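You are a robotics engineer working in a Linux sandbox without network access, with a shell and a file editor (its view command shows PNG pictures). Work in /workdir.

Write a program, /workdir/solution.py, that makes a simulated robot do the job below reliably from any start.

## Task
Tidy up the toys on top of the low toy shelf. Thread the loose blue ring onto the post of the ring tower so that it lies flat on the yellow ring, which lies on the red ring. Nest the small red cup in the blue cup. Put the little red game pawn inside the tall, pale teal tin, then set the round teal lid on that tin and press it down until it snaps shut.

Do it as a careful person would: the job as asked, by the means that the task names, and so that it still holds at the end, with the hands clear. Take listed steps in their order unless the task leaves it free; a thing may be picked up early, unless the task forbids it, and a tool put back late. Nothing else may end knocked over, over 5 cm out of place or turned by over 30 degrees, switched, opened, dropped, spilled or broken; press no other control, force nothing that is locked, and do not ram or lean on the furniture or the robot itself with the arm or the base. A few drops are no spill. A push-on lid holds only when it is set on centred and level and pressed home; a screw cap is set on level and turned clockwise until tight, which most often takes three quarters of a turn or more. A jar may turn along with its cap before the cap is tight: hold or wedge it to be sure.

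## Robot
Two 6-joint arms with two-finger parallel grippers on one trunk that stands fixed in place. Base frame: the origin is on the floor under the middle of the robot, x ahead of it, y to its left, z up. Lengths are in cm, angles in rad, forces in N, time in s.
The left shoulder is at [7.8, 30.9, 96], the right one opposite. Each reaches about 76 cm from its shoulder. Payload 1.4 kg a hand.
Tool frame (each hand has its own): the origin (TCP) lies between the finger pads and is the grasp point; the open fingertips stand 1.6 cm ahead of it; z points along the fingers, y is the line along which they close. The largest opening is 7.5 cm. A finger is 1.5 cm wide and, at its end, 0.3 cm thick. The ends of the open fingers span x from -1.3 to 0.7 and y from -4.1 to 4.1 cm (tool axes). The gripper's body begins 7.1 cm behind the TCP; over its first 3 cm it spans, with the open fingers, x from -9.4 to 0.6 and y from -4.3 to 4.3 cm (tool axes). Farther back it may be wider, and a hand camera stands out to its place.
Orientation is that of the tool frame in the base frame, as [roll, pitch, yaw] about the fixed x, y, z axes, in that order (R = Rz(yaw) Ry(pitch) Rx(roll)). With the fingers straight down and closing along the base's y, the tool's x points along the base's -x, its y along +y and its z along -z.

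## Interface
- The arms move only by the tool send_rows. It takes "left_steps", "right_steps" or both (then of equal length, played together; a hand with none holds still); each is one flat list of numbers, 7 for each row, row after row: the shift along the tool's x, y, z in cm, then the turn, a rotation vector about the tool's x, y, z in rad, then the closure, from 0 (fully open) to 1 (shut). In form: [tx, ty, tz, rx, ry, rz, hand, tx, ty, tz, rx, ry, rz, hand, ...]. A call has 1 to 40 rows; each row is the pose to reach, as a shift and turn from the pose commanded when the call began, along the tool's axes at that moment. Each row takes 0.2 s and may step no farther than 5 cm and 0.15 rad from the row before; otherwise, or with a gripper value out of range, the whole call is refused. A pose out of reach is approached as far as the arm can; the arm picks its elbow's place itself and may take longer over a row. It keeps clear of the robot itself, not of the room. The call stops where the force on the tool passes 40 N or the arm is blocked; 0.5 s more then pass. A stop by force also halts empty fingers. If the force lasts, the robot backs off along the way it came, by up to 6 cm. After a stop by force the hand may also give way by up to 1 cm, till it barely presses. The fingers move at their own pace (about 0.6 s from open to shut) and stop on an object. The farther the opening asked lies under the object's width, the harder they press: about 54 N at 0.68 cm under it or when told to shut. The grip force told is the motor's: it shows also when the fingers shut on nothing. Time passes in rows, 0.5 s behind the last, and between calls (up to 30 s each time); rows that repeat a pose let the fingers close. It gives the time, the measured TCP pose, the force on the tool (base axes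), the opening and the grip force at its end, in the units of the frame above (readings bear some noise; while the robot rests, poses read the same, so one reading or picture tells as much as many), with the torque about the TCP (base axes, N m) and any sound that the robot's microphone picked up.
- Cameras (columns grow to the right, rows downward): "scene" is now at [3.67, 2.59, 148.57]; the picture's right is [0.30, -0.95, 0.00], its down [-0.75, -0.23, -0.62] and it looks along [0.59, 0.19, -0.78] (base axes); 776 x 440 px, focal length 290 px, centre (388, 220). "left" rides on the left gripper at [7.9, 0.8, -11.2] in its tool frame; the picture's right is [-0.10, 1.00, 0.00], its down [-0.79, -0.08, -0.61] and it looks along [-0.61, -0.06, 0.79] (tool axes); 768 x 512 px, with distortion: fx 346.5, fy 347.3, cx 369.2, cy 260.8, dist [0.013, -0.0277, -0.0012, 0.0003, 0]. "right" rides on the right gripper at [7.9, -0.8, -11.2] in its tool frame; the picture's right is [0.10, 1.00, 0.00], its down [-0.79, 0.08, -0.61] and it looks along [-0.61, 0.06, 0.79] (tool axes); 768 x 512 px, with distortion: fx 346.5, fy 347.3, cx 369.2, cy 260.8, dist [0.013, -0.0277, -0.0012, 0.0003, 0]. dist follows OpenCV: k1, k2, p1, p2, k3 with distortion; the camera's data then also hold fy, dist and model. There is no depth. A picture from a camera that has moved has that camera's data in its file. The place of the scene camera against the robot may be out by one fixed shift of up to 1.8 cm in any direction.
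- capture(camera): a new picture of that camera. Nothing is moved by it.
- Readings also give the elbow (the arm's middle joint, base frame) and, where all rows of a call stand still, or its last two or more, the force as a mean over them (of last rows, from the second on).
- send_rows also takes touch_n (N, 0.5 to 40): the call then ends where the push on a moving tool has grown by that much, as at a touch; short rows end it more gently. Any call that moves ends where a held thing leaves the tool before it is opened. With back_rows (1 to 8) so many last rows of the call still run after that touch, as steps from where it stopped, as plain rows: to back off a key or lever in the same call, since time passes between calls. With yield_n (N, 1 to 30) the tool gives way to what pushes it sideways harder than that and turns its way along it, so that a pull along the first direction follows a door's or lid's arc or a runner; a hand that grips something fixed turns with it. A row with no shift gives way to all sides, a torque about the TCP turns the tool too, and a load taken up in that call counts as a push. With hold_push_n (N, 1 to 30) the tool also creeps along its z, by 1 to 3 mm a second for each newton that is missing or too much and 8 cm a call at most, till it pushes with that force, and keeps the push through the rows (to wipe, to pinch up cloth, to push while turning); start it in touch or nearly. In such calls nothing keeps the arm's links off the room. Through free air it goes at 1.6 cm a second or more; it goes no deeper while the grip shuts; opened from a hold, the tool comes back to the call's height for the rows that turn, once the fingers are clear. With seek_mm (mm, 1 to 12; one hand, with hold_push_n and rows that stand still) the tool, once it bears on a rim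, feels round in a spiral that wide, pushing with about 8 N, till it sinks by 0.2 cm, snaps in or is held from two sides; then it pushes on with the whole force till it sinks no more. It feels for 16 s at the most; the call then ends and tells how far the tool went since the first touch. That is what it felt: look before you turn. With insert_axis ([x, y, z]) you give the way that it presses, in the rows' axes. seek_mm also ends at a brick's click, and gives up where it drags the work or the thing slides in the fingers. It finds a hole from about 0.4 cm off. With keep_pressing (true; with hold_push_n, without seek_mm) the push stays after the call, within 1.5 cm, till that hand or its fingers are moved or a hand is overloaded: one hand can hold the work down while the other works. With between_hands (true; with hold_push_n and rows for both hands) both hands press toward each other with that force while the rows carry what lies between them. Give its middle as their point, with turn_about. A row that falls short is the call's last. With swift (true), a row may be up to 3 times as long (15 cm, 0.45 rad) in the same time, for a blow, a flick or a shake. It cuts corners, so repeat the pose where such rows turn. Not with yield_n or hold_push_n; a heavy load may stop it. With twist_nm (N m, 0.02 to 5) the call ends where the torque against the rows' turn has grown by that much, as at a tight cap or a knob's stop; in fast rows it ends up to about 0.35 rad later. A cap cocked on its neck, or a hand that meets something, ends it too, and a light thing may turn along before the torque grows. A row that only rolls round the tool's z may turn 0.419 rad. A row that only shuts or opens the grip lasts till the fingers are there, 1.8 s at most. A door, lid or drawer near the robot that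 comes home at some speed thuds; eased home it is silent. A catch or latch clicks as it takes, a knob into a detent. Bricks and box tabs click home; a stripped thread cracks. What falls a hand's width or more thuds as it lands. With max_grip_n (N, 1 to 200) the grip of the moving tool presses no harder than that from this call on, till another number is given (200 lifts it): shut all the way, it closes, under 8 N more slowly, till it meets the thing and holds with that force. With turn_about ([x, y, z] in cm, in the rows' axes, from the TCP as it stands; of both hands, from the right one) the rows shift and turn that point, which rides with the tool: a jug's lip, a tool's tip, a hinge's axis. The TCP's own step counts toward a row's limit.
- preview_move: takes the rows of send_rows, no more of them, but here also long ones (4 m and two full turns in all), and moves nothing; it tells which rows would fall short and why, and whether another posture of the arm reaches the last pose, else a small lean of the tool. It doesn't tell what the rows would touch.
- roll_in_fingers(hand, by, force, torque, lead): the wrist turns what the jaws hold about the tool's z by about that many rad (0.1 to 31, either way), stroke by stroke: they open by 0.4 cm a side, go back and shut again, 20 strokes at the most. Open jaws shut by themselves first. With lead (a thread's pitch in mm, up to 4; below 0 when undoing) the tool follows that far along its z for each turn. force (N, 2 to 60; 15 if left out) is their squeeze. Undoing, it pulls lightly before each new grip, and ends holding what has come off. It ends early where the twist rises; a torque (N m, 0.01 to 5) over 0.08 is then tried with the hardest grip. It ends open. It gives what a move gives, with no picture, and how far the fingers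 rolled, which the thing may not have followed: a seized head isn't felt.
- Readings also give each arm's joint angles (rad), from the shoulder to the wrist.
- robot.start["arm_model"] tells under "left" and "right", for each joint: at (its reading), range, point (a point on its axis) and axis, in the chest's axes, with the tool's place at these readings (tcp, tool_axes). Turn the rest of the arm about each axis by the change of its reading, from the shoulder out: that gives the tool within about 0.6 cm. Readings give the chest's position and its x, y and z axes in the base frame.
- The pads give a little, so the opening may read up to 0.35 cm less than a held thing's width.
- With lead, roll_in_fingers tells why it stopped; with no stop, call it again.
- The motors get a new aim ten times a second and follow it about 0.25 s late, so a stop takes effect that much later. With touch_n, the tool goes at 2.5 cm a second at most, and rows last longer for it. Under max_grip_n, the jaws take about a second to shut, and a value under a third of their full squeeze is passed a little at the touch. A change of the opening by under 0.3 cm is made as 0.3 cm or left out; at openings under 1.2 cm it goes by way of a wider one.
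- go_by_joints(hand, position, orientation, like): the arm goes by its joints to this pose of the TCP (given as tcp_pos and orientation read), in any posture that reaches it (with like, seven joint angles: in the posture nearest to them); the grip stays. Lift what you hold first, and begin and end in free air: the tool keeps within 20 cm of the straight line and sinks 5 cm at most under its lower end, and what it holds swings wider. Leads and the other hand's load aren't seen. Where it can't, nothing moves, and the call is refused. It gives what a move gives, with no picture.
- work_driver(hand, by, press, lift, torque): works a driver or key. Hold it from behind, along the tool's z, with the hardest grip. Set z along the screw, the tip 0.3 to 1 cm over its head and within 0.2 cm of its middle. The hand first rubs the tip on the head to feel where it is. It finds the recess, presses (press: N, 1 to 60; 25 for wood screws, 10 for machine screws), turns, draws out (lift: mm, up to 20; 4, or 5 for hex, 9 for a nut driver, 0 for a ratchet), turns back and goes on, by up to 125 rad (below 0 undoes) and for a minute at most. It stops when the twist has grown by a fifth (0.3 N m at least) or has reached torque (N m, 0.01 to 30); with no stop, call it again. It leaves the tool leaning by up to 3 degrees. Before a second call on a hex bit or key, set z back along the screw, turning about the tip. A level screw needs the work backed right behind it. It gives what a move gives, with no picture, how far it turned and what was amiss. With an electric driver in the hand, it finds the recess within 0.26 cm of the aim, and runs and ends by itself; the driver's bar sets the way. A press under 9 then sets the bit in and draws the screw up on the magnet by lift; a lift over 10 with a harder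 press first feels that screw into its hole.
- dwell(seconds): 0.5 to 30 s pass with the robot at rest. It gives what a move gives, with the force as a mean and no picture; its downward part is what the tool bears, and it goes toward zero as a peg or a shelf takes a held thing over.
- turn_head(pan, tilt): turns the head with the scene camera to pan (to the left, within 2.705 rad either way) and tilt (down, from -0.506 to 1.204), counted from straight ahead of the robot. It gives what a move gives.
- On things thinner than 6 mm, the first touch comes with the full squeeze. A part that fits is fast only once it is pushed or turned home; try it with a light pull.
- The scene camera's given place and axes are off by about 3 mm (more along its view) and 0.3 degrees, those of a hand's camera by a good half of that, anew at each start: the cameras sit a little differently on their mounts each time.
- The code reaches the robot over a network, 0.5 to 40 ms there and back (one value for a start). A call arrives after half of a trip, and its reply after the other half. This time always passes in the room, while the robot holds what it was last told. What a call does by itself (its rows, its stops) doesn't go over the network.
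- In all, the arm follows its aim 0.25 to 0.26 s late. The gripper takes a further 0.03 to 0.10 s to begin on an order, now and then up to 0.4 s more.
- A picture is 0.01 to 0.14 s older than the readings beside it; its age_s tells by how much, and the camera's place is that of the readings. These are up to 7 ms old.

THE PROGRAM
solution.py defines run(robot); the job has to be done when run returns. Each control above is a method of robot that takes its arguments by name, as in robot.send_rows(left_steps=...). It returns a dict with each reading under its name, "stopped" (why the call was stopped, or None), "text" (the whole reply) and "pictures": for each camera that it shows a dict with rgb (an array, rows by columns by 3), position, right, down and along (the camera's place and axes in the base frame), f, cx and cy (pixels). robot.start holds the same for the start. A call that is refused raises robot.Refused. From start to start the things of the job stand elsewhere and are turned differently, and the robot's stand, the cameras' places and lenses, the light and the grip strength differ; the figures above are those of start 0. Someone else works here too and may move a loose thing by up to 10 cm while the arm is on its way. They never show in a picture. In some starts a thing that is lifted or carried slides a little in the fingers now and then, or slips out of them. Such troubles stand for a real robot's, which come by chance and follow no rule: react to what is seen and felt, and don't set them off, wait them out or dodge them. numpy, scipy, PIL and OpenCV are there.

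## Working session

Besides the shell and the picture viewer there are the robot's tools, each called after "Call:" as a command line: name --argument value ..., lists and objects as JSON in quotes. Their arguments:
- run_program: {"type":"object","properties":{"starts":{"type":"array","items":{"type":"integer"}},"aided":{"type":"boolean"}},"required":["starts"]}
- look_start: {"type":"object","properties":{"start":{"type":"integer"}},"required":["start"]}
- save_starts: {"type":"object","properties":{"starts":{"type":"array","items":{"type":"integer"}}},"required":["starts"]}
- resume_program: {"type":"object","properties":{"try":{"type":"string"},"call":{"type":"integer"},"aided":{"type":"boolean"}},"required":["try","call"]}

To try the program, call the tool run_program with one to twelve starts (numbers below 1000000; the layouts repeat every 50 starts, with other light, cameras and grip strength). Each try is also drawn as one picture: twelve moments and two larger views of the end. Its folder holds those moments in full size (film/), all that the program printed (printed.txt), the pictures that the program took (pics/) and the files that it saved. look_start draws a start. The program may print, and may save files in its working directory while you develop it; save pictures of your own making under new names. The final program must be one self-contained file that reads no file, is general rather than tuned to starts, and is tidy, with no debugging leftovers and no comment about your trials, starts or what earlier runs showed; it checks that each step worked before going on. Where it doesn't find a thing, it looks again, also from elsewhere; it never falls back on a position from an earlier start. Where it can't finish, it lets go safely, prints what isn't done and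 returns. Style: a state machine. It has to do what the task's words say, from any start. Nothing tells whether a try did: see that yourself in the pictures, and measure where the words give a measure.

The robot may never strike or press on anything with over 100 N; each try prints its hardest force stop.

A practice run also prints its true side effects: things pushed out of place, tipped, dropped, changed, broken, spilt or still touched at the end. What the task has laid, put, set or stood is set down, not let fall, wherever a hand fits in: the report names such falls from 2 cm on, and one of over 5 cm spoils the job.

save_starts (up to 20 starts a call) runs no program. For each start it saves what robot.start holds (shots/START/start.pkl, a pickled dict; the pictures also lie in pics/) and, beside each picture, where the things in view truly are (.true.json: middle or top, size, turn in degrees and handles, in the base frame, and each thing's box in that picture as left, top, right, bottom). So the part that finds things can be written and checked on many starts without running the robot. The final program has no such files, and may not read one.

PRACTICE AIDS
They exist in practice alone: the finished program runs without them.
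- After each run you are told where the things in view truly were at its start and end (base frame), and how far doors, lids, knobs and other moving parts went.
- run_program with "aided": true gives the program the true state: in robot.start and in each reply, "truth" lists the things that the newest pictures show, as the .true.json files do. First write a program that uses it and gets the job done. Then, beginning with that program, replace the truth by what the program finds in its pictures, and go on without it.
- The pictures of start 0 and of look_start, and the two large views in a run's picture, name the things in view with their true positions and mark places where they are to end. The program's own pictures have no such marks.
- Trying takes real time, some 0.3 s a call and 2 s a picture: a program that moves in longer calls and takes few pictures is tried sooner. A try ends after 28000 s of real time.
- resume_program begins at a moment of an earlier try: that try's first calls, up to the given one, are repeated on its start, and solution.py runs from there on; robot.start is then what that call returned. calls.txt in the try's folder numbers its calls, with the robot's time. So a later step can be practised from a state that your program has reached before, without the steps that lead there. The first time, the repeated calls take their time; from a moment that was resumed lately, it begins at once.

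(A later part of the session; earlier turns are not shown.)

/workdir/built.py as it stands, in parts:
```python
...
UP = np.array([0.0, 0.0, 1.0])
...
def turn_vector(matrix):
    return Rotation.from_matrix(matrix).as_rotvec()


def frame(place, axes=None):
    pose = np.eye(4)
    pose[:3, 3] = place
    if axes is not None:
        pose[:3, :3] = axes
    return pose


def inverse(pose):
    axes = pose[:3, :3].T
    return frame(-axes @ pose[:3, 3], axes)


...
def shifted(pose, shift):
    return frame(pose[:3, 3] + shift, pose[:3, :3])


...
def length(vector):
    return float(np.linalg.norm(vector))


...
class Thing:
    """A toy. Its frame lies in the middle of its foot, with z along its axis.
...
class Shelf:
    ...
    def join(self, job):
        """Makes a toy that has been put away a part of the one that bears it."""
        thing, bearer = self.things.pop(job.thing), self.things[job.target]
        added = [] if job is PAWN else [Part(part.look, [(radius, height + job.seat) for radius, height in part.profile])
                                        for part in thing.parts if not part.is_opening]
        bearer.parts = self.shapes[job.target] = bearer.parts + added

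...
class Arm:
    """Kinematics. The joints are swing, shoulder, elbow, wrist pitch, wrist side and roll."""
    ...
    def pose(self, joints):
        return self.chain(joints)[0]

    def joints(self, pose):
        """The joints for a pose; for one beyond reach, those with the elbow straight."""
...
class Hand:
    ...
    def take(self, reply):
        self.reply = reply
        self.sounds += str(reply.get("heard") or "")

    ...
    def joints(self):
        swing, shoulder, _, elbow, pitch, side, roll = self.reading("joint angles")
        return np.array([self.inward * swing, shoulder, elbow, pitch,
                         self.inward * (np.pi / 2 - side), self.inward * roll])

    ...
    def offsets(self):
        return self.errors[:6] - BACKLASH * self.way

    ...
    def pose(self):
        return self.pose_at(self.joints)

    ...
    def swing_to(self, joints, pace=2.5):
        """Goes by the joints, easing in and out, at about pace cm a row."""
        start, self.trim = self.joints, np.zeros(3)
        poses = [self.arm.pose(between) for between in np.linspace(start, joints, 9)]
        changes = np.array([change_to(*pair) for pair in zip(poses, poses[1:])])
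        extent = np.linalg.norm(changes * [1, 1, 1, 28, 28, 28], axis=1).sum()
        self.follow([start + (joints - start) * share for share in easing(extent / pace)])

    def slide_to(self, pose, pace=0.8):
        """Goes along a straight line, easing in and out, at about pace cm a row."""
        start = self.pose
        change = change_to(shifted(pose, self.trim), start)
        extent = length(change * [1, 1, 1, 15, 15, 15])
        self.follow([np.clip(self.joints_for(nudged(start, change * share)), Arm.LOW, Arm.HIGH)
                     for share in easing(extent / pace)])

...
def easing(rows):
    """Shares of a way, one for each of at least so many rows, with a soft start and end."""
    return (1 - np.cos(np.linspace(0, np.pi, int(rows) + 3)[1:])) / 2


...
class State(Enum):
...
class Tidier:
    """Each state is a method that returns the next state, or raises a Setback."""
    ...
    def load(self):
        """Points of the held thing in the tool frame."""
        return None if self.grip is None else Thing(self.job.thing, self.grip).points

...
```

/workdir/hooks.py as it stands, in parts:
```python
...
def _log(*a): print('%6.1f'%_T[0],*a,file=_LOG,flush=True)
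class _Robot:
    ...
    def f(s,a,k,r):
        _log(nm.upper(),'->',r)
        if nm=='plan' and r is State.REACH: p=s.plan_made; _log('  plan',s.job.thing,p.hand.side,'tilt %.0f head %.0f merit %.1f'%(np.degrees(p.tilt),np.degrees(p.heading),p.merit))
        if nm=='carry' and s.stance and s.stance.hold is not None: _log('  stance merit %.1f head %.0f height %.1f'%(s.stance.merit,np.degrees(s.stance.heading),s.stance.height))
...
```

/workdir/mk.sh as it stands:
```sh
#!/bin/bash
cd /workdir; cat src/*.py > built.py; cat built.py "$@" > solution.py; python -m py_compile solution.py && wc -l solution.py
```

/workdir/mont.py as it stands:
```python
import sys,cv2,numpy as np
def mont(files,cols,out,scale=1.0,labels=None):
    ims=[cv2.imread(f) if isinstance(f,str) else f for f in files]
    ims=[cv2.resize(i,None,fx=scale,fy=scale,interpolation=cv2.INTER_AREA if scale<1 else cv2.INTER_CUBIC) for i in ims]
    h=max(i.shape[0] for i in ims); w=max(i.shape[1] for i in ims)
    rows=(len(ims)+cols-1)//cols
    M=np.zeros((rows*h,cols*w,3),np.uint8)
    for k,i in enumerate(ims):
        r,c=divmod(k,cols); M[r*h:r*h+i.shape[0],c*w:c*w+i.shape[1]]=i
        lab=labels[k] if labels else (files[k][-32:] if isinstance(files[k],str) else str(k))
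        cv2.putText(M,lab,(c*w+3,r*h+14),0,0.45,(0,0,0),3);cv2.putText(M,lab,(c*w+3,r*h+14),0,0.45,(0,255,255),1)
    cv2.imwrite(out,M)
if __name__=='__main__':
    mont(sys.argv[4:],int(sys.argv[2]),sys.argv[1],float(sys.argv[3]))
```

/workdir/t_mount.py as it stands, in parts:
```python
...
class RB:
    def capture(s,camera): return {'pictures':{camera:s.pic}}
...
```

Call:
run_program --starts '[0,19]' --aided true

```text
start 0: the program ran to its end; ended at 449 s after 267 calls; force stops 0; side effects: none; picture: runs/019_start0/film.png
truly, at the start (base frame, cm): tower ring middle [52.3, 12.2, 70.9], turned -80.0 degrees; tower ring middle [62.8, 17.0, 74.3], turned 180.0 degrees; stacking cup middle [69.2, -1.3, 72.0], turned 103.0 degrees; stacking cup top [54.8, -8.8, 70.5], turned -52.0 degrees; game pawn middle [55.1, -30.3, 72.1], turned -174.0 degrees; tea caddy middle [68.8, -12.5, 76.4], turned 83.0 degrees; leafy plant middle [55.3, 49.8, 85.2], turned 180.0 degrees; stacking cup middle [54.8, -8.8, 72.1], turned -52.0 degrees
truly, at the end (base frame, cm): tower ring middle [62.7, 17.1, 76.1], turned -70.0 degrees; tower ring middle [62.8, 17.0, 74.3], turned 180.0 degrees; stacking cup middle [54.8, -8.8, 72.9], turned 72.0 degrees; stacking cup top [54.8, -8.8, 70.5], turned -52.0 degrees; game pawn middle [72.9, -11.4, 72.5], turned -154.0 degrees; tea caddy middle [69.8, -12.1, 76.4], turned 81.0 degrees
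CARRY: the left arm was stopped: stopped in row 8 (left hand): the held thing left the tool; the commanded pose is now the measured one
LOWER: the left arm was stopped: stopped in row 6 (left hand): the held thing left the tool; the commanded pose is now the measured one
SEARCH: the red cup does not show where it should be
CARRY: the tin does not show where it should be
RELEASE: the lid does not show where it should be
Done: thread the blue ring onto the post
Done: nest the red cup in the blue cup
Done: put the pawn in the tin
Done: press the lid onto the tin

start 19: the program ran to its end; ended at 231 s after 148 calls; force stops 0; side effects: none; picture: runs/019_start19/film.png
truly, at the start (base frame, cm): tower ring middle [49.6, 18.1, 70.9], turned -81.0 degrees; tower ring middle [62.4, 27.0, 74.3], turned 180.0 degrees; stacking cup middle [66.3, 6.9, 72.0], turned 16.0 degrees; stacking cup top [51.6, 8.5, 70.5], turned 8.0 degrees; game pawn middle [44.8, -13.3, 72.1], turned 29.0 degrees; tea caddy middle [68.4, -3.0, 76.4], turned 180.0 degrees; leafy plant middle [55.3, 59.8, 85.2], turned 180.0 degrees; stacking cup middle [51.6, 8.5, 72.1], turned 8.0 degrees
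truly, at the end (base frame, cm): tower ring middle [62.4, 27.0, 76.1], turned -69.0 degrees; tower ring middle [62.4, 27.0, 74.3], turned 180.0 degrees; stacking cup middle [51.5, 8.7, 72.9], turned 42.0 degrees; stacking cup top [51.5, 8.6, 70.5], turned 8.0 degrees; game pawn middle [71.1, -1.8, 72.5], turned 29.0 degrees; tea caddy middle [68.4, -3.0, 76.4], turned 180.0 degrees
Done: thread the blue ring onto the post
Done: nest the red cup in the blue cup
Done: put the pawn in the tin
Done: press the lid onto the tin
```

```bash
cd /workdir; python summ.py 019; cat > calls.py <<'E'
from dev import *
import sys,re
np.set_printoptions(precision=3,suppress=True,linewidth=220)
C=pickle.load(open(glob.glob(f'runs/{sys.argv[1]}*/calls.pkl')[0],'rb'))
t0,t1=float(sys.argv[2]),float(sys.argv[3]); thr=float(sys.argv[4]) if len(sys.argv)>4 else 0
for n,k,r,aim in C:
    if n=='send_rows' and t0<=r['t']<=t1:
        side,a0,a1,q,q0=aim; j=r[side+'_joint angles']; inw=1 if side=='right' else -1
        J=np.array([inw*j[0],j[1],j[3],j[4],inw*(np.pi/2-j[5]),inw*j[6]])
        miss=np.array(r[side+'_tcp_pos'])-a1[:3,3]
        if length(miss)>thr: print('%.1f'%r['t'],side[0],len(k[side+'_steps'])//7,'rows cmd',q,'dq',J-q,'miss',miss.round(1),'|',r['text'].split('\n')[0][:150])
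E
python calls.py 019_start0 0 500 2.0
```

```text
019_start0 done 4 looks 76 [ring l34] !55.7  stopped in row 8 (left hand): the held thing left the tool; the comm <56.4 CARRY -> the left arm was stopped: stopped in row 8 (left hand): the held thing left the t> [ring l34] [red l58] !145.8  stopped in row 6 (left hand): the held thing left the tool; the comm <146.5 LOWER -> the left arm was stopped: stopped in row 6 (left hand): the held thing left the t> <175.3 SEARCH -> the red cup does not show where it should be> ~212.7SEARC [red l46] ~224.1REACH [red r52] ~235.9REACH [red l34] ~248.4REACH ~252.9INSPE [pawn r26] ~293.4LOWER ~295.2CARRY <296.8 CARRY -> the tin does not show where it should be> ~315.5SET_D [pawn r26] [lid r50] !424.1    'snap'} <437.8 RELEASE -> the lid does not show where it should be> ~448.1INSPE 
019_start19 done 4 looks 47 [ring l34] [red l50] [pawn r26] [lid r50] !216.6    'snap'} 
422.1 r 7 rows cmd [ 0.261  1.409  0.353  0.718  0.035 -0.056] dq [-0.004 -0.018 -0.044 -0.039 -0.002 -0.002] miss [1.9 0.2 3.2] | t: 422.1
424.1 r 8 rows cmd [ 0.262  1.311  0.367  0.792  0.04  -0.052] dq [-0.005 -0.039  0.054 -0.096 -0.003 -0.006] miss [ 1.5 -0.   1.6] | t: 424.1
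428.4 r 6 rows cmd [ 0.257  1.435  0.354  0.681  0.033 -0.058] dq [-0.002 -0.04  -0.036 -0.124 -0.001 -0.001] miss [3.7 0.8 5.7] | t: 428.4
430.1 r 6 rows cmd [ 0.255  1.487  0.374  0.643  0.031 -0.058] dq [-0.002 -0.079 -0.079 -0.074  0.002 -0.001] miss [4.2 1.  9. ] | t: 430.1
431.8 r 6 rows cmd [ 0.253  1.425  0.305  0.585  0.032 -0.059] dq [ 0.    -0.079 -0.017  0.005  0.002  0.001] miss [1.  0.3 5.8] | t: 431.8
```

```bash
cd /workdir; python calls.py 019_start0 405 440 0 | cut -c1-150; python - <<'E'
import pickle
C=pickle.load(open('/workdir/runs/019_start0/calls.pkl','rb'))
for n,k,r,aim in C:
    if n=='send_rows' and 430<r['t']<430.2: print(r['text'][:1500]); print(k)
E
grep -n "" runs/019_start0/log.txt | awk '$2>=412 && $2<=440' | cut -c1-190
```

```text
405.8 r 2 rows cmd [ 0.044  1.15   1.324 -0.113  0.038 -0.051] dq [-0.006 -0.005 -0.006  0.014  0.006 -0.007] miss [ 0.1 -0.3  0.3] | t: 405.8
407.9 r 8 rows cmd [ 0.042  0.988  1.43  -0.054  0.041 -0.055] dq [-0.005  0.028 -0.009 -0.     0.003 -0.003] miss [-0.2 -0.2 -1.3] | t: 407.9
410.4 r 10 rows cmd [ 0.037  0.772  1.288  0.31   0.044 -0.058] dq [-0.002  0.029  0.011 -0.008 -0.    -0.001] miss [-0.3 -0.2 -1.9] | t: 410.4
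413.4 r 12 rows cmd [ 0.254  0.949  0.847  0.593  0.043 -0.052] dq [-0.008 -0.001  0.001  0.004  0.003 -0.007] miss [ 0.  -0.5 -0.1] | t: 413.4
415.0 r 5 rows cmd [ 0.255  1.2    0.526  0.663  0.04  -0.052] dq [-0.005  0.041 -0.043  0.047  0.006 -0.006] miss [-0.5 -0.4 -1.6] | t: 415.0
416.7 r 5 rows cmd [ 0.258  1.179  0.556  0.622  0.037 -0.049] dq [-0.007  0.017 -0.01   0.01   0.003 -0.007] miss [-0.  -0.4 -0.8] | t: 416.7
418.5 r 6 rows cmd [ 0.258  1.279  0.516  0.58   0.04  -0.057] dq [-0.005  0.006 -0.04   0.015  0.     0.001] miss [ 0.5 -0.2  1. ] | t: 418.5
420.1 r 5 rows cmd [ 0.259  1.241  0.427  0.696  0.037 -0.055] dq [-0.004  0.007  0.009 -0.008  0.002 -0.001] miss [-0.  -0.3 -0.7] | t: 420.1
422.1 r 7 rows cmd [ 0.261  1.409  0.353  0.718  0.035 -0.056] dq [-0.004 -0.018 -0.044 -0.039 -0.002 -0.002] miss [1.9 0.2 3.2] | t: 422.1
424.1 r 8 rows cmd [ 0.262  1.311  0.367  0.792  0.04  -0.052] dq [-0.005 -0.039  0.054 -0.096 -0.003 -0.006] miss [ 1.5 -0.   1.6] | t: 424.1
426.7 r 9 rows cmd [ 0.262  1.377  0.353  0.66   0.03  -0.055] dq [-0.005  0.009 -0.028 -0.021  0.005 -0.003] miss [ 0.9 -0.   0.8] | t: 426.7
428.4 r 6 rows cmd [ 0.257  1.435  0.354  0.681  0.033 -0.058] dq [-0.002 -0.04  -0.036 -0.124 -0.001 -0.001] miss [3.7 0.8 5.7] | t: 428.4
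430.1 r 6 rows cmd [ 0.255  1.487  0.374  0.643  0.031 -0.058] dq [-0.002 -0.079 -0.079 -0.074  0.002 -0.001] miss [4.2 1.  9. ] | t: 430.1
431.8 r 6 rows cmd [ 0.253  1.425  0.305  0.585  0.032 -0.059] dq [ 0.    -0.079 -0.017  0.005  0.002  0.001] miss [1.  0.3 5.8] | t: 431.8
432.9 r 2 rows cmd [ 0.253  1.425  0.305  0.585  0.032 -0.059] dq [-0.002 -0.001 -0.033 -0.025  0.002  0.003] miss [1.  0.2 1.7] | t: 432.9
435.6 r 11 rows cmd [ 0.258  1.286  0.367  0.666  0.031 -0.057] dq [-0.005  0.016  0.003 -0.005  0.004  0.001] miss [-0.  -0.3 -1.1] | t: 435.6
437.8 r 8 rows cmd [ 0.258  1.077  0.632  0.611  0.031 -0.053] dq [-0.007 -0.023  0.017 -0.035  0.006 -0.005] miss [ 0.6 -0.2  1.2] | t: 437.8
t: 430.1
left_tcp_pos: [20.86, 40.26, 104.15]
left_orientation: [3.14, 0.243, -2.538]
left_ft_force: [0.1, 0.9, 0.9]
left_mean force: [0.56, -0.22, 0.14]
left_wrist_torque: [0.02, -0.04, 0.01]
left_gripper_width: 7.5
left_grasp_force: 0.1
left_joint angles: [-0.602, -0.365, 0.0, 1.857, 1.407, 1.573, 0.002]
left_elbow: [-0.11, 25.8, 120.69]
right_tcp_pos: [72.39, -12.52, 84.08]
right_orientation: [-3.107, 0.869, -2.798]
right_ft_force: [-4.0, -1.0, 13.7]
right_mean force: [-7.02, -1.5, 13.47]
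right_wrist_torque: [0.05, -0.36, -0.05]
right_gripper_width: 2.43
right_grasp_force: 42.1
right_joint angles: [0.253, 1.408, 0.0, 0.295, 0.569, 1.538, -0.059]
right_elbow: [33.2, -23.0, 100.28]
right joints allow a turn about the tool's z of: [2.094, -1.92]
chest position: [-0.05, 0.0, 95.99]
chest axes: [[1.0, 0.0, 0.0006], [0.0, 1.0, 0.0], [-0.0006, 0.0, 1.0]]
head pan, tilt: [0.0, 1.002]
{'right_steps': [0.6529172780867469, -0.02668487064877212, 0.6109287325831438, 0.0004986957330828621, 0.008280531644986057, 0.0005957649832351798, 1.0, 1.3156114281244697, -0.05236536680985182, 1.2129135674858205, 0.0009935317690144276, 0.016561268208531755, 0.0011886069685400201, 1.0, 1.9879471806293623, -0.07702410349485689, 1.8057969511767666, 0.0014844747606583436, 0.024842208165598775, 0.0017785149994269374, 1.0, 2.6697866631000693, -0.10064393715496323, 2.3894234767722686, 0.0019714913605298526, 0.03312334995230155, 0.0023654781164926327, 1.0, 2.6697866631000693, -0.10064393715496323, 2.3894234767722686, 0.0019714913605298275, 0.033123349952301595, 0.002365478116492651, 1.0, 2.6697866631000693, -0.10064393715496323, 2.3894234767722686, 0.0019714913605298275, 0.033123349952301595, 0.002365478116492651, 1.0]}
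367: 413.4     swing right [ 66.35 -13.57  92.73] miss [-0.11 -0.32 -0.82] w 2.43
368: 413.4   look 69 right d [-0.04 -0.13 -0.25] [-0. -0.  0.] tower:35/45 tin:106/119
369: 413.4        rel [-3.23 -1.38 19.64] lean [1.2 0.4] T1  grip [1.79 0.02 2.28] true [-3.1 -1.3 19.3  2. ]
370: 415.0     swing right [ 68.75 -12.79  86.85] miss [-0.64 -0.24 -2.46] w 2.43
371: 415.0   look 70 right d [ 0.09 -0.01  0.06] [-0.   0.   0.1] tower:0/8 tin:2/77
372: 415.0        rel [-0.87 -0.49 13.97] lean [3.3 0.9] T3  grip [1.78 0.01 2.31] true [ 1.1 -0.1 18.1  2. ]
373: 415.0 CARRY -> State.SEAT
374: 415.0   stance merit 3.5 head 15 height 12.8
375: 416.7     slide miss [ 0.07 -0.27 -0.12] [-0.2  0.  -0.1] F [-0.8, -0.4, -0.5] w 2.43
376: 416.7   look 71 right d [-0.27 -0.05 -0.01] [ 0.2 -0.  -0.2] tin:80/88
377: 416.7        rel [-0.54 -0.41 15.46] lean [-0.1 -0.1] T0  grip [ 1.78 -0.01  2.32] true [-0.5 -0.3 15.3  1. ]
378: 418.5     slide miss [0.52 0.   0.49] [ 0.3 -1.1 -0.1] F [7.2, 0.6, 0.5] w 2.43
379: 420.1     slide miss [-0.28 -0.07  0.04] [ 0.1 -0.2 -0. ] F [8.3, 2.2, -1.0] w 2.43
380: 420.1   look 72 right d [-0.31 -0.11 -0.19] [-0.   0.1 -0.1] tin:79/85
381: 420.1        rel [-1.11 -0.4  15.44] lean [-0.  -0.1] T0  grip [ 1.77 -0.02  2.33] true [-1.2 -0.4 15.   1. ]
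382: 422.1     slide miss [-0.29 -0.18 -1.24] [-0.3  0.2 -0.2] F [3.2, 0.1, 4.4] w 2.43
383: 424.1    ! send_rows None {'heard': 'snap'}
384: 424.1     slide miss [-1.22 -0.38 -1.22] [-0.4  0.8 -0.1] F [-1.4, 0.3, 1.2] w 2.43
385: 424.1   look 73 right d [ 0.13 -0.11  0.03] [0. 0. 0.] tin:11/78
386: 424.1        rel [-1.05 -0.3  14.33] lean [-2.7 -1. ] T3  grip [1.64 0.03 2.53] true [ 0.   0.  12.8  0. ]
387: 426.7     slide miss [0.52 0.17 0.29] [ 0.5 -1.5  0.1] F [5.5, 1.5, 1.2] w 2.43
388: 426.7 SEAT -> State.PRESS
389: 426.7     @ set along 0.00 across 0.00 z 12.8 tilt 0 target [ 69.  -12.5  70.    0. ] snap
390: 428.4     push (6,) [ 72.05 -11.83  85.52] F [2.9, 1.3, 4.9] snap
391: 430.1     push (11,) [ 72.07 -11.97  85.4 ] F [-4.0, -1.0, 13.7] snap
392: 431.8     push (2,) [ 72.28 -11.87  89.56] F [-11.8, -2.8, 11.2] snap
393: 431.8 PRESS -> State.RELEASE
394: 432.9     fingers (4.859999999999999,) 4.83 0.0
395: 435.6     slide miss [-1.95 -0.49 -4.2 ] [-1.5  6.1 -0.1] F [2.9, 0.7, -1.3] w 4.83
396: 437.8     slide miss [ 0.36 -0.01  2.54] [ 0.7 -3.   0.1] F [-13.7, -3.2, -1.3] w 4.83
397: 437.8   look 74 right d [ 0.08 -0.1   0.03] [-0. -0. -0.] lid:8/70
398: 437.8 RELEASE -> the lid does not show where it should be
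```

```bash
cd /workdir; grep " 41[3-6]\.. s" runs/019_start0/calls.txt; cat > solution.py <<'E'
import numpy as np, time
def run(robot):
    np.set_printoptions(precision=3,suppress=True,linewidth=200)
    r=robot.start
    print(r['t'],np.array(r['right_joint angles']),r['right_tcp_pos'])
    o=[]
    for i in range(26):
        r=robot.capture(camera='right')
        p=r['pictures']['right']
        o.append('%s:%s/%.1f'%(r['taken'] if not isinstance(r['taken'],(dict,list)) else '',[t['centre'][2] for t in r['truth'] if 'lid' in t['name']],p['position'][2]))
        time.sleep(0.04)
    print(' '.join(o)); print(r['text'],[k for k in p if k!='rgb'])
    for i in range(3):
        r=robot.dwell(seconds=0.5); print('dwell',r['t'],np.array(r['right_joint angles']),r['right_tcp_pos'])
E
```

```text
239 413.4 s send_rows
240 413.4 s capture
241 415.0 s send_rows
242 415.0 s capture
243 416.7 s send_rows
244 416.7 s capture
```

Call:
resume_program --try "019_start0" --call 241 --aided true

```text
start 0: the program ran to its end; ended at 420 s after 29 calls; force stops 0; side effects: tea caddy lid is still touched; picture: runs/020_start0/film.png
truly, at the start (base frame, cm): tower ring middle [52.3, 12.2, 70.9], turned -80.0 degrees; tower ring middle [62.8, 17.0, 74.3], turned 180.0 degrees; stacking cup middle [69.2, -1.3, 72.0], turned 103.0 degrees; stacking cup top [54.8, -8.8, 70.5], turned -52.0 degrees; game pawn middle [55.1, -30.3, 72.1], turned -174.0 degrees; tea caddy middle [68.8, -12.5, 76.4], turned 83.0 degrees; leafy plant middle [55.3, 49.8, 85.2], turned 180.0 degrees; stacking cup middle [54.8, -8.8, 72.1], turned -52.0 degrees
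truly, at the end (base frame, cm): tower ring middle [62.7, 17.1, 76.1], turned -70.0 degrees; tower ring middle [62.8, 17.0, 74.3], turned 180.0 degrees; stacking cup middle [54.8, -8.8, 72.9], turned 72.0 degrees; stacking cup top [54.8, -8.8, 70.5], turned -52.0 degrees; game pawn middle [71.8, -11.8, 72.5], turned -154.0 degrees; tea caddy middle [68.7, -12.6, 76.4], turned 82.0 degrees; tea caddy lid middle [67.3, -13.3, 84.7], turned -168.0 degrees; stacking cup middle [54.8, -8.8, 72.1], turned -52.0 degrees; tower ring middle [62.8, 17.0, 72.5], turned 180.0 degrees; ring tower middle [62.8, 17.0, 76.0], turned 180.0 degrees; yellow paint bottle middle [52.3, -14.5, 45.3], turned -91.0 degrees
415.0 [ 0.25   1.241  0.     0.483  0.71   1.525 -0.058] [68.27, -13.67, 85.58]
:[90.0]/88.9 :[89.9]/88.7 :[89.6]/88.3 :[89.4]/88.3 :[89.2]/88.2 :[89.0]/88.2 :[88.8]/88.2 :[88.7]/88.2 :[88.5]/88.2 :[88.3]/88.2 :[88.1]/88.2 :[87.8]/88.2 :[87.6]/88.2 :[87.3]/88.2 :[87.1]/88.2 :[86.9]/88.2 :[86.6]/88.2 :[86.4]/88.2 :[86.2]/88.2 :[85.9]/88.2 :[85.7]/88.2 :[85.5]/88.2 :[85.2]/88.2 :[85.0]/88.2 :[84.8]/88.2 :[84.7]/88.2
taken ['position', 'right', 'down', 'along', 'f', 'cx', 'cy', 'fy', 'dist', 'model', 'age_s']
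dwell 417.5 [ 0.25   1.25   0.     0.494  0.688  1.525 -0.058] [68.4, -13.62, 84.93]
dwell 418.5 [ 0.25   1.25   0.     0.494  0.688  1.525 -0.058] [68.4, -13.61, 84.93]
dwell 419.5 [ 0.25   1.25   0.     0.494  0.688  1.525 -0.058] [68.39, -13.61, 84.93]
```

```bash
cd /workdir; ls runs/020_start0/pics | head -8; python - <<'E'
import glob,cv2,json
from mont import mont
F=sorted(glob.glob('/workdir/runs/020_start0/pics/*right.png')); print(len(F))
sel=[F[i] for i in (0,6,12,18,25,-1)]
print([json.load(open(f[:-4]+'.json')).get('age_s') for f in F])
mont([cv2.imread(f)[:400,100:660].copy() for f in sel],3,'v/m.png',0.7,labels=[f[-14:] for f in sel])
E
cat runs/020_start0/calls.txt | tail -30 | awk '{printf "%s ",$2}'
```

```text
281_right.json
281_right.png
282_right.json
282_right.png
283_right.json
283_right.png
284_right.json
284_right.png
26
[0.024, 0.051, 0.044, 0.027, 0.053, 0.036, 0.03, 0.046, 0.039, 0.022, 0.039, 0.042, 0.025, 0.028, 0.045, 0.048, 0.041, 0.034, 0.05, 0.053, 0.036, 0.03, 0.023, 0.049, 0.042, 0.025]
415.0 415.0 415.1 415.1 415.2 415.2 415.3 415.4 415.4 415.5 415.5 415.6 415.6 415.7 415.8 415.8 415.9 415.9 416.0 416.0 416.1 416.2 416.2 416.3 416.3 416.4 416.4 417.5 418.5 419.5 
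```

View /workdir/v/m.png

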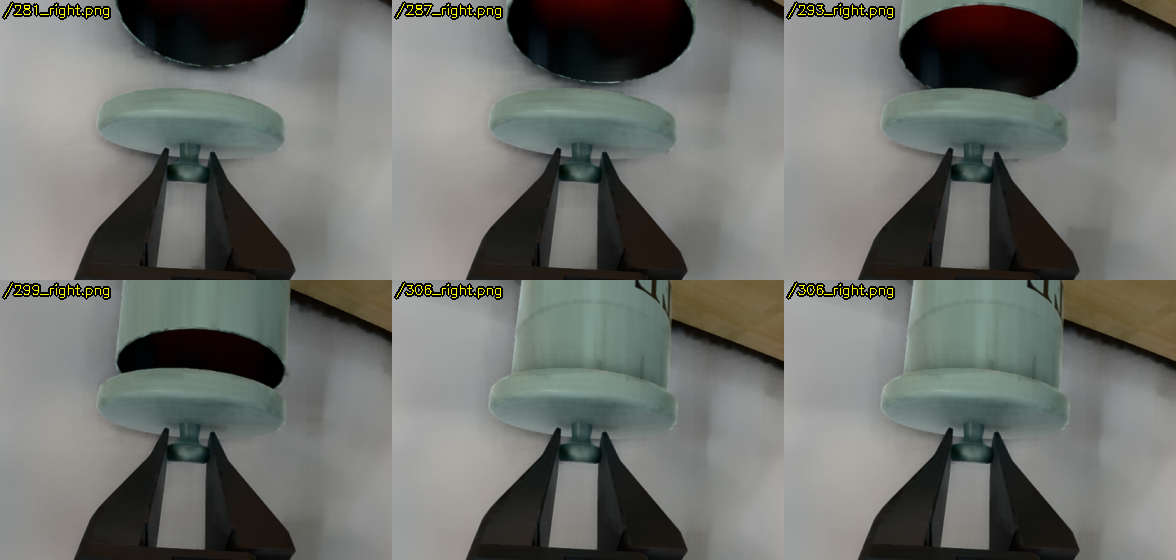

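```bash
cd /workdir; cat > e11.py <<'E'

def run(robot):
    import time
    np.set_printoptions(precision=2,suppress=True,linewidth=200)
    st=dict(robot.start); s0=pickle.loads(START0); st.setdefault('arm_model',s0)
    arm=Arm(st,'right'); rep=[robot.start]
    def J():
        j=rep[0]['right_joint angles']; return np.array([j[0],j[1],j[3],j[4],np.pi/2-j[5],j[6]])
    def lid(r):
        t=[t for t in r['truth'] if 'lid' in t['name']][0]; return np.r_[t['centre'],t['tilt']]
    aim=[frame(rep[0]['right_tcp_pos'],Rotation.from_euler('xyz',rep[0]['right_orientation']).as_matrix())]
    rep[0]=robot.go_by_joints(hand='right',position=rep[0]['right_tcp_pos'],orientation=rep[0]['right_orientation'],like=rep[0]['right_joint angles'])
    def go(q,n,ease=True):
        q0=arm.joints(aim[0]); rows=[]
        for sh in (easing(n-2) if ease else np.linspace(0,1,n+1)[1:]):
            p=arm.pose(q0+(q-q0)*sh); l=inverse(aim[0])@p; rows+=[*l[:3,3],*turn_vector(l[:3,:3]),1]
        aim[0]=p; rep[0]=robot.send_rows(right_steps=list(map(float,rows)))
        print('cmd',q[1:4],n,'rows; t',rep[0]['t'])
        for k in range(4):
            r=robot.capture(camera='right'); L=lid(r); p=arm.pose(J()); tcp=np.array(rep[0]['right_tcp_pos'])
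            print('    q',J()[1:4],'read-cmd',(tcp-aim[0][:3,3])[[0,2]],'true-read',(L[:3]-tcp)[[0,2]],'tilt true %.0f read %.1f'%(L[3],np.degrees(np.pi-J()[1:4].sum())),'F',rep[0]['right_ft_force'])
            rep[0]=robot.dwell(seconds=0.5)
    P0=aim[0].copy(); rad=np.array([np.cos(J()[0]),np.sin(J()[0]),0])
    def at(dr,dz): return arm.joints(shifted(P0,dr*rad+dz*UP))
    for dr,dz,n in [(-8,2,8),(-3,2,6),(0,2,6),(1.5,2,6),(-3,2,6),(1.5,2,30),(-3,2,30),(2.3,0,6)]:
        go(at(dr,dz),n)
E
python - <<'E'
import pickle
s=pickle.load(open('/workdir/shots/0/start.pkl','rb'))
open('/workdir/e11h.py','w').write('import pickle\nSTART0=%r\n'%pickle.dumps(s['arm_model']))
E
./mk.sh e11h.py e11.py
```

```text
1666 solution.py
```

Call:
resume_program --try "019_start0" --call 239 --aided true

```text
start 0: the program ran to its end; ended at 471 s after 73 calls; force stops 0; side effects: tea caddy lid is still touched; picture: runs/021_start0/film.png
truly, at the start (base frame, cm): tower ring middle [52.3, 12.2, 70.9], turned -80.0 degrees; tower ring middle [62.8, 17.0, 74.3], turned 180.0 degrees; stacking cup middle [69.2, -1.3, 72.0], turned 103.0 degrees; stacking cup top [54.8, -8.8, 70.5], turned -52.0 degrees; game pawn middle [55.1, -30.3, 72.1], turned -174.0 degrees; tea caddy middle [68.8, -12.5, 76.4], turned 83.0 degrees; leafy plant middle [55.3, 49.8, 85.2], turned 180.0 degrees; stacking cup middle [54.8, -8.8, 72.1], turned -52.0 degrees
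truly, at the end (base frame, cm): tower ring middle [62.7, 17.1, 76.1], turned -70.0 degrees; tower ring middle [62.8, 17.0, 74.3], turned 180.0 degrees; stacking cup middle [54.8, -8.8, 72.9], turned 72.0 degrees; stacking cup top [54.8, -8.8, 70.5], turned -52.0 degrees; game pawn middle [71.8, -11.8, 72.5], turned -154.0 degrees; tea caddy middle [68.7, -12.6, 76.4], turned 82.0 degrees; tea caddy lid middle [65.5, -13.8, 88.5], turned -168.0 degrees; stacking cup middle [54.8, -8.8, 72.1], turned -52.0 degrees; tower ring middle [62.8, 17.0, 72.5], turned 180.0 degrees; ring tower middle [62.8, 17.0, 76.0], turned 180.0 degrees; crayon picture of flowers middle [74.1, 3.0, 128.0], turned -90.0 degrees
68] read-cmd [-0.08  0.41] true-read [-0.23  0.06] tilt true 1 read 43.1 F [-2.9, -0.4, 0.1]
cmd [1.12 0.45 0.83] 6 rows; t 433.7
    q [1.13 0.44 0.86] read-cmd [-0.51 -1.16] true-read [1.05 4.33] tilt true 2 read 40.7 F [9.5, 2.2, 1.3]
    q [1.15 0.44 0.85] read-cmd [-0.38 -1.83] true-read [-0.38  1.3 ] tilt true 2 read 40.6 F [11.8, 2.9, 0.5]
    q [1.15 0.45 0.85] read-cmd [-0.45 -2.12] true-read [-1.31 -0.51] tilt true 5 read 40.1 F [11.1, 3.6, 0.5]
    q [1.15 0.45 0.85] read-cmd [-0.45 -2.12] true-read [-1.31 -0.51] tilt true 5 read 40.1 F [11.8, 2.7, 0.4]
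cmd [0.78 1.08 0.54] 6 rows; t 439.5
    q [0.77 1.09 0.52] read-cmd [0.08 0.03] true-read [-4.88 -6.06] tilt true 9 read 43.5 F [-3.8, -1.6, -1.9]
    q [0.76 1.11 0.53] read-cmd [-0.29  0.14] true-read [-3.41 -5.07] tilt true 9 read 43.0 F [-11.0, -2.5, -3.2]
    q [0.76 1.11 0.53] read-cmd [-0.32  0.1 ] true-read [-0.78 -1.13] tilt true 3 read 42.9 F [-10.6, -2.9, -3.2]
    q [0.76 1.1  0.53] read-cmd [-0.16  0.42] true-read [-0.04  0.15] tilt true 1 read 43.4 F [-11.0, -2.5, -2.1]
cmd [1.12 0.45 0.83] 30 rows; t 450.1
    q [1.13 0.43 0.86] read-cmd [-0.31 -0.54] true-read [-1.45 -0.49] tilt true 3 read 41.5 F [6.0, 1.5, 1.3]
    q [1.12 0.46 0.84] read-cmd [-0.34 -0.93] true-read [-1.52 -0.5 ] tilt true 3 read 41.3 F [-0.2, -0.6, -1.9]
    q [1.12 0.46 0.84] read-cmd [-0.34 -0.92] true-read [-1.52 -0.51] tilt true 3 read 41.4 F [0.1, -0.3, -0.5]
    q [1.12 0.46 0.84] read-cmd [-0.34 -0.92] true-read [-1.52 -0.51] tilt true 3 read 41.4 F [-0.6, -0.1, -1.6]
cmd [0.78 1.08 0.54] 30 rows; t 460.7
    q [0.8  1.08 0.55] read-cmd [-0.26 -1.16] true-read [-0.04  0.03] tilt true 3 read 41.1 F [6.2, 1.3, 0.1]
    q [0.8  1.08 0.55] read-cmd [-0.26 -1.16] true-read [-0.04  0.03] tilt true 3 read 41.1 F [6.2, 1.5, -0.9]
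    q [0.8  1.08 0.55] read-cmd [-0.26 -1.15] true-read [-0.04  0.02] tilt true 3 read 41.1 F [5.9, 1.2, 0.4]
    q [0.79 1.08 0.55] read-cmd [-0.27 -1.15] true-read [-0.03  0.02] tilt true 3 read 41.2 F [5.6, 1.1, 0.3]
cmd [1.18 0.41 0.81] 6 rows; t 466.5
    q [1.2  0.38 0.85] read-cmd [-0.55 -0.97] true-read [2.01 4.94] tilt true 3 read 40.7 F [5.0, 1.3, 0.4]
    q [1.23 0.38 0.85] read-cmd [-0.79 -2.5 ] true-read [2.45 8.87] tilt true 7 read 39.1 F [9.2, 1.7, -0.7]
    q [1.22 0.38 0.84] read-cmd [-0.45 -1.69] true-read [1.21 5.86] tilt true 5 read 40.5 F [9.0, 1.5, -0.1]
    q [1.22 0.38 0.84] read-cmd [-0.41 -1.65] true-read [-0.73  1.62] tilt true 1 read 40.6 F [8.2, 2.5, -0.4]
```

```bash
cd /workdir; head -20 runs/021_start0/printed.txt | cut -c1-150; python - <<'E'
import pickle,numpy as np
s=pickle.load(open('/workdir/shots/0/start.pkl','rb'))
for k in s['arm_model']['right']: print(k,s['arm_model']['right'][k])
E
```

```text
cmd [0.55 1.44 0.39] 8 rows; t 416.2
    q [0.57 1.45 0.41] read-cmd [-0.22 -0.87] true-read [0.07 0.14] tilt true 3 read 41.4 F [6.6, 1.2, 0.0]
    q [0.57 1.45 0.41] read-cmd [-0.23 -0.88] true-read [0.08 0.15] tilt true 3 read 41.4 F [4.8, 0.9, 0.1]
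    q [0.57 1.45 0.41] read-cmd [-0.23 -0.88] true-read [0.08 0.15] tilt true 3 read 41.4 F [6.2, 0.5, -0.5]
    q [0.57 1.45 0.41] read-cmd [-0.23 -0.88] true-read [0.08 0.15] tilt true 3 read 41.4 F [5.0, 0.3, -0.2]
cmd [0.78 1.08 0.54] 6 rows; t 422.0
    q [0.76 1.09 0.54] read-cmd [-0.21  0.22] true-read [-0.09  0.15] tilt true 2 read 42.9 F [-6.8, -1.3, -2.2]
    q [0.76 1.09 0.54] read-cmd [-0.21  0.23] true-read [-0.09  0.14] tilt true 2 read 42.9 F [-6.5, -1.9, -2.1]
    q [0.76 1.09 0.54] read-cmd [-0.2   0.23] true-read [0.   0.14] tilt true 2 read 42.9 F [-6.2, -2.2, -2.2]
    q [0.76 1.09 0.54] read-cmd [-0.2   0.23] true-read [0.   0.14] tilt true 2 read 42.9 F [-6.4, -1.4, -2.3]
cmd [0.96 0.75 0.68] 6 rows; t 427.9
    q [0.95 0.76 0.68] read-cmd [-0.06  0.4 ] true-read [-0.25  0.07] tilt true 1 read 43.1 F [-10.1, -2.2, -0.8]
    q [0.95 0.76 0.68] read-cmd [-0.08  0.43] true-read [-0.23  0.04] tilt true 1 read 43.1 F [-3.1, -1.3, -0.5]
    q [0.95 0.76 0.68] read-cmd [-0.08  0.42] true-read [-0.23  0.05] tilt true 1 read 43.1 F [-3.1, -1.2, -0.5]
    q [0.95 0.76 0.68] read-cmd [-0.08  0.41] true-read [-0.23  0.06] tilt true 1 read 43.1 F [-2.9, -0.4, 0.1]
cmd [1.12 0.45 0.83] 6 rows; t 433.7
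    q [1.13 0.44 0.86] read-cmd [-0.51 -1.16] true-read [1.05 4.33] tilt true 2 read 40.7 F [9.5, 2.2, 1.3]
    q [1.15 0.44 0.85] read-cmd [-0.38 -1.83] true-read [-0.38  1.3 ] tilt true 2 read 40.6 F [11.8, 2.9, 0.5]
    q [1.15 0.45 0.85] read-cmd [-0.45 -2.12] true-read [-1.31 -0.51] tilt true 5 read 40.1 F [11.1, 3.6, 0.5]
    q [1.15 0.45 0.85] read-cmd [-0.45 -2.12] true-read [-1.31 -0.51] tilt true 5 read 40.1 F [11.8, 2.7, 0.4]
at [0.50178, 0.21345, 0.0, 1.43414, 1.5057, 1.57813, 0.49637]
range [[-2.58309, 3.01942], [-1.53589, 2.05949], [0.0, 0.0], [0.03491, 3.05433], [-1.53589, 1.53589], [0.03491, 3.10669], [-2.05949, 2.05949]]
point [[6.0, -30.0, -4.09], [7.75, -29.04, 0.0], [7.75, -29.04, 0.0], [12.66, -26.34, 25.8], [34.48, -14.37, 29.9], [37.86, -12.52, 22.45], [34.38, -14.46, 18.97]]
axis [[0.0, 0.0, 1.0], [-0.481, 0.8767, 0.0], [0.0, 0.0, 0.0], [-0.481, 0.8767, 0.0], [-0.481, 0.8767, 0.0], [-0.8766, -0.481, 0.0119], [-0.0069, -0.0121, -0.9999]]
slides [False, False, False, False, False, False, False]
tcp [29.89, -14.64, 5.9]
tool_axes [[-1.0, -0.0054, 0.007], [-0.0055, 0.9999, -0.0121], [-0.0069, -0.0121, -0.9999]]
```

```bash
cd /workdir; cat > e12.py <<'E'

def _sweep(s):
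    h=s.hand; np.set_printoptions(precision=2,suppress=True,linewidth=200)
    h.slide_to(shifted(h.pose,6*UP))
    tilt=np.radians(25); sw=-0.25 if h.side=='left' else 0.25
    def q(e):
        sh=1.28-0.5*(e-0.24); return np.array([sw,sh,e,np.pi-tilt-sh-e,0,0])
    h.swing_to(np.r_[sw,0.3,1.7,np.pi-tilt-2.0,0,0]); h.swing_to(q(1.1))
    _log('offsets',h.offsets.round(3),h.errors[6:9])
    def meas():
        s.robot.capture(camera=h.side); T=_TRUTH['ring']; p=h.pose@s.grip; d=T[:3]-p[:3,3]
        return '%.1f,%.1f,%.0f'%(d[0],d[2],T[3]-np.degrees(Thing('ring',p).tilt))
    o=[]
    for e in (1.1,0.95,0.85,0.75,0.68,0.61,0.55,0.5,0.45,0.4):
        h.swing_to(q(e)); a=meas(); h.take(s.robot.dwell(seconds=2.5)); b=meas()
        o.append('e%.2f[%s > %s]'%(h.joints[2],a,b))
    _log('SWEEP',' '.join(o))
    return State.DONE
Tidier.carry=_sweep
E
./mk.sh hooks.py e12.py
```

```text
1734 solution.py
```

Call:
run_program --starts '[0,10,14,19,29,35]' --aided true

```text
start 0: the program ran to its end; ended at 105 s after 76 calls; force stops 0; side effects: tower ring is still touched; picture: runs/022_start0/film.png
truly, at the start (base frame, cm): tower ring middle [52.3, 12.2, 70.9], turned -80.0 degrees; tower ring middle [62.8, 17.0, 74.3], turned 180.0 degrees; stacking cup middle [69.2, -1.3, 72.0], turned 103.0 degrees; stacking cup top [54.8, -8.8, 70.5], turned -52.0 degrees; game pawn middle [55.1, -30.3, 72.1], turned -174.0 degrees; tea caddy middle [68.8, -12.5, 76.4], turned 83.0 degrees; leafy plant middle [55.3, 49.8, 85.2], turned 180.0 degrees; stacking cup middle [54.8, -8.8, 72.1], turned -52.0 degrees
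truly, at the end (base frame, cm): tower ring middle [61.4, 15.7, 85.7], turned -56.0 degrees; tower ring middle [62.8, 17.0, 74.3], turned 180.0 degrees; stacking cup middle [69.2, -1.3, 72.0], turned 103.0 degrees; stacking cup top [54.8, -8.8, 70.5], turned -52.0 degrees; game pawn middle [55.1, -30.3, 72.1], turned -174.0 degrees; tea caddy middle [68.8, -12.5, 76.4], turned 83.0 degrees; tower ring middle [62.8, 17.0, 72.5], turned 180.0 degrees; ring tower middle [62.8, 17.0, 76.0], turned 180.0 degrees; stacking cup middle [54.8, -8.8, 72.1], turned -52.0 degrees; leafy plant middle [55.3, 49.8, 85.2], turned 180.0 degrees; crayon picture of flowers middle [74.1, 3.0, 128.0], turned -90.0 degrees
NOT done: thread the blue ring onto the post
NOT done: nest the red cup in the blue cup
NOT done: put the pawn in the tin
NOT done: press the lid onto the tin

start 10: the program ran to its end; ended at 113 s after 78 calls; force stops 0; side effects: tower ring is still touched; picture: runs/022_start10/film.png
truly, at the start (base frame, cm): tower ring middle [47.1, 3.4, 70.9], turned 168.0 degrees; tower ring middle [62.8, 22.0, 74.3], turned 180.0 degrees; stacking cup middle [69.9, 1.8, 72.0], turned 65.0 degrees; stacking cup top [59.8, 5.7, 70.5], turned 91.0 degrees; game pawn middle [49.8, -4.5, 72.1], turned -30.0 degrees; tea caddy middle [68.8, -8.0, 76.4], turned 180.0 degrees; stacking cup middle [59.8, 5.7, 72.1], turned 91.0 degrees; tower ring middle [62.8, 22.0, 72.5], turned 180.0 degrees; ring tower middle [62.8, 22.0, 76.0], turned 180.0 degrees
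truly, at the end (base frame, cm): tower ring middle [59.2, 16.6, 83.7], turned -173.0 degrees; tower ring middle [62.8, 22.0, 74.3], turned 180.0 degrees; stacking cup middle [69.9, 1.8, 72.0], turned 65.0 degrees; stacking cup top [59.8, 5.7, 70.5], turned 91.0 degrees; game pawn middle [49.8, -4.5, 72.1], turned -30.0 degrees; tea caddy middle [68.8, -8.0, 76.4], turned 180.0 degrees; tower ring middle [62.8, 22.0, 72.5], turned 180.0 degrees; ring tower middle [62.8, 22.0, 76.0], turned 180.0 degrees; stacking cup middle [59.8, 5.7, 72.1], turned 91.0 degrees; leafy plant middle [55.3, 54.8, 85.2], turned 180.0 degrees; tea caddy lid middle [65.8, -22.0, 71.7], turned 180.0 degrees; red paint bottle middle [50.7, 5.1, 45.3], turned -93.0 degrees; toy wagon middle [51.8, 19.0, 41.0], turned -88.0 degrees
NOT done: thread the blue ring onto the post
NOT done: nest the red cup in the blue cup
NOT done: put the pawn in the tin
NOT done: press the lid onto the tin

start 14: the program ran to its end; ended at 102 s after 69 calls; force stops 0; side effects: tower ring is still touched; picture: runs/022_start14/film.png
truly, at the start (base frame, cm): tower ring middle [47.9, -4.1, 70.9], turned -62.0 degrees; tower ring middle [63.1, 17.0, 74.3], turned 180.0 degrees; stacking cup middle [70.4, -0.9, 72.0], turned 4.0 degrees; stacking cup top [53.1, -17.4, 70.5], turned -58.0 degrees; game pawn middle [54.8, -27.4, 72.1], turned -48.0 degrees; tea caddy middle [68.6, -14.3, 76.4], turned -12.0 degrees; stacking cup middle [53.1, -17.4, 72.1], turned -58.0 degrees
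truly, at the end (base frame, cm): tower ring middle [60.8, 16.4, 85.3], turned -39.0 degrees; tower ring middle [63.1, 17.0, 74.3], turned 180.0 degrees; stacking cup middle [70.4, -0.9, 72.0], turned 4.0 degrees; stacking cup top [53.1, -17.4, 70.5], turned -58.0 degrees; game pawn middle [54.8, -27.4, 72.1], turned -48.0 degrees; tea caddy middle [68.6, -14.3, 76.4], turned -12.0 degrees; tower ring middle [63.1, 17.0, 72.5], turned 180.0 degrees; ring tower middle [63.1, 17.0, 76.0], turned 180.0 degrees; leafy plant middle [55.3, 49.8, 85.2], turned 180.0 degrees; stacking cup middle [53.1, -17.4, 72.1], turned -58.0 degrees
NOT done: thread the blue ring onto the post
NOT done: nest the red cup in the blue cup
NOT done: put the pawn in the tin
NOT done: press the lid onto the tin

start 19: the program ran to its end; ended at 98 s after 69 calls; force stops 0; side effects: tower ring is still touched; picture: runs/022_start19/film.png
truly, at the start (base frame, cm): tower ring middle [49.6, 18.1, 70.9], turned -81.0 degrees; tower ring middle [62.4, 27.0, 74.3], turned 180.0 degrees; stacking cup middle [66.3, 6.9, 72.0], turned 16.0 degrees; stacking cup top [51.6, 8.5, 70.5], turned 8.0 degrees; game pawn middle [44.8, -13.3, 72.1], turned 29.0 degrees; tea caddy middle [68.4, -3.0, 76.4], turned 180.0 degrees; leafy plant middle [55.3, 59.8, 85.2], turned 180.0 degrees; stacking cup middle [51.6, 8.5, 72.1], turned 8.0 degrees
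truly, at the end (base frame, cm): tower ring middle [61.6, 15.8, 85.6], turned -78.0 degrees; tower ring middle [62.4, 27.0, 74.3], turned 180.0 degrees; stacking cup middle [66.3, 6.9, 72.0], turned 16.0 degrees; stacking cup top [51.6, 8.5, 70.5], turned 8.0 degrees; game pawn middle [44.8, -13.3, 72.1], turned 29.0 degrees; tea caddy middle [68.4, -3.0, 76.4], turned 180.0 degrees; tower ring middle [62.4, 27.0, 72.5], turned 180.0 degrees; ring tower middle [62.4, 27.0, 76.0], turned 180.0 degrees; stacking cup middle [51.6, 8.5, 72.1], turned 8.0 degrees; tea caddy lid middle [65.4, -17.0, 71.7], turned 180.0 degrees; red paint bottle middle [50.7, 10.1, 45.3], turned -93.0 degrees; leafy plant middle [55.3, 59.8, 85.2], turned 180.0 degrees
NOT done: thread the blue ring onto the post
NOT done: nest the red cup in the blue cup
NOT done: put the pawn in the tin
NOT done: press the lid onto the tin

start 29: the program ran to its end; ended at 103 s after 69 calls; force stops 0; side effects: tower ring is still touched; picture: runs/022_start29/film.png
truly, at the start (base frame, cm): tower ring middle [47.2, 9.9, 70.9], turned -76.0 degrees; tower ring middle [60.9, 22.0, 74.3], turned 180.0 degrees; stacking cup middle [68.4, 1.9, 72.0], turned -152.0 degrees; stacking cup top [45.8, -4.5, 70.5], turned 13.0 degrees; game pawn middle [55.8, -25.4, 72.1], turned 90.0 degrees; tea caddy middle [66.9, -8.0, 76.4], turned 180.0 degrees; stacking cup middle [45.8, -4.5, 72.1], turned 13.0 degrees; tower ring middle [60.9, 22.0, 72.5], turned 180.0 degrees; ring tower middle [60.9, 22.0, 76.0], turned 180.0 degrees
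truly, at the end (base frame, cm): tower ring middle [61.2, 16.2, 84.8], turned -67.0 degrees; tower ring middle [60.9, 22.0, 74.3], turned 180.0 degrees; stacking cup middle [68.4, 1.9, 72.0], turned -152.0 degrees; stacking cup top [45.8, -4.5, 70.5], turned 13.0 degrees; game pawn middle [55.8, -25.4, 72.1], turned 90.0 degrees; tea caddy middle [66.9, -8.0, 76.4], turned 180.0 degrees; tower ring middle [60.9, 22.0, 72.5], turned 180.0 degrees; ring tower middle [60.9, 22.0, 76.0], turned 180.0 degrees; stacking cup middle [45.8, -4.5, 72.1], turned 13.0 degrees; leafy plant middle [55.3, 54.8, 85.2], turned 180.0 degrees; tea caddy lid middle [63.9, -22.0, 71.7], turned 180.0 degrees; crayon picture of flowers middle [74.1, 8.0, 128.0], turned -90.0 degrees; red paint bottle middle [50.7, 5.1, 45.3], turned -93.0 degrees
NOT done: thread the blue ring onto the post
NOT done: nest the red cup in the blue cup
NOT done: put the pawn in the tin
NOT done: press the lid onto the tin

start 35: the program ran to its end; ended at 107 s after 69 calls; force stops 0; side effects: tower ring is still touched; tower ring does not stay where it was left; picture: runs/022_start35/film.png
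truly, at the start (base frame, cm): tower ring middle [50.6, -4.3, 70.9], turned 50.0 degrees; tower ring middle [58.0, 14.6, 74.3], turned 180.0 degrees; stacking cup middle [68.6, 2.5, 72.0], turned 78.0 degrees; stacking cup top [57.6, -14.3, 70.5], turned 61.0 degrees; game pawn middle [49.7, -31.2, 72.1], turned -104.0 degrees; tea caddy middle [68.2, -8.8, 76.4], turned 88.0 degrees; stacking cup middle [57.6, -14.3, 72.1], turned 61.0 degrees; tower ring middle [58.0, 14.6, 72.5], turned 180.0 degrees; ring tower middle [58.0, 14.6, 76.0], turned 180.0 degrees
truly, at the end (base frame, cm): tower ring middle [60.8, 16.5, 85.5], turned 74.0 degrees; tower ring middle [58.0, 14.6, 74.3], turned 180.0 degrees; stacking cup middle [68.6, 2.5, 72.0], turned 78.0 degrees; stacking cup top [57.6, -14.3, 70.5], turned 61.0 degrees; game pawn middle [49.7, -31.2, 72.1], turned -104.0 degrees; tea caddy middle [68.2, -8.8, 76.4], turned 88.0 degrees; tower ring middle [58.0, 14.6, 72.5], turned 180.0 degrees; ring tower middle [58.0, 14.6, 76.0], turned 180.0 degrees; leafy plant middle [55.3, 49.8, 85.2], turned 180.0 degrees; stacking cup middle [57.6, -14.3, 72.1], turned 61.0 degrees
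NOT done: thread the blue ring onto the post
NOT done: nest the red cup in the blue cup
NOT done: put the pawn in the tin
NOT done: press the lid onto the tin
```

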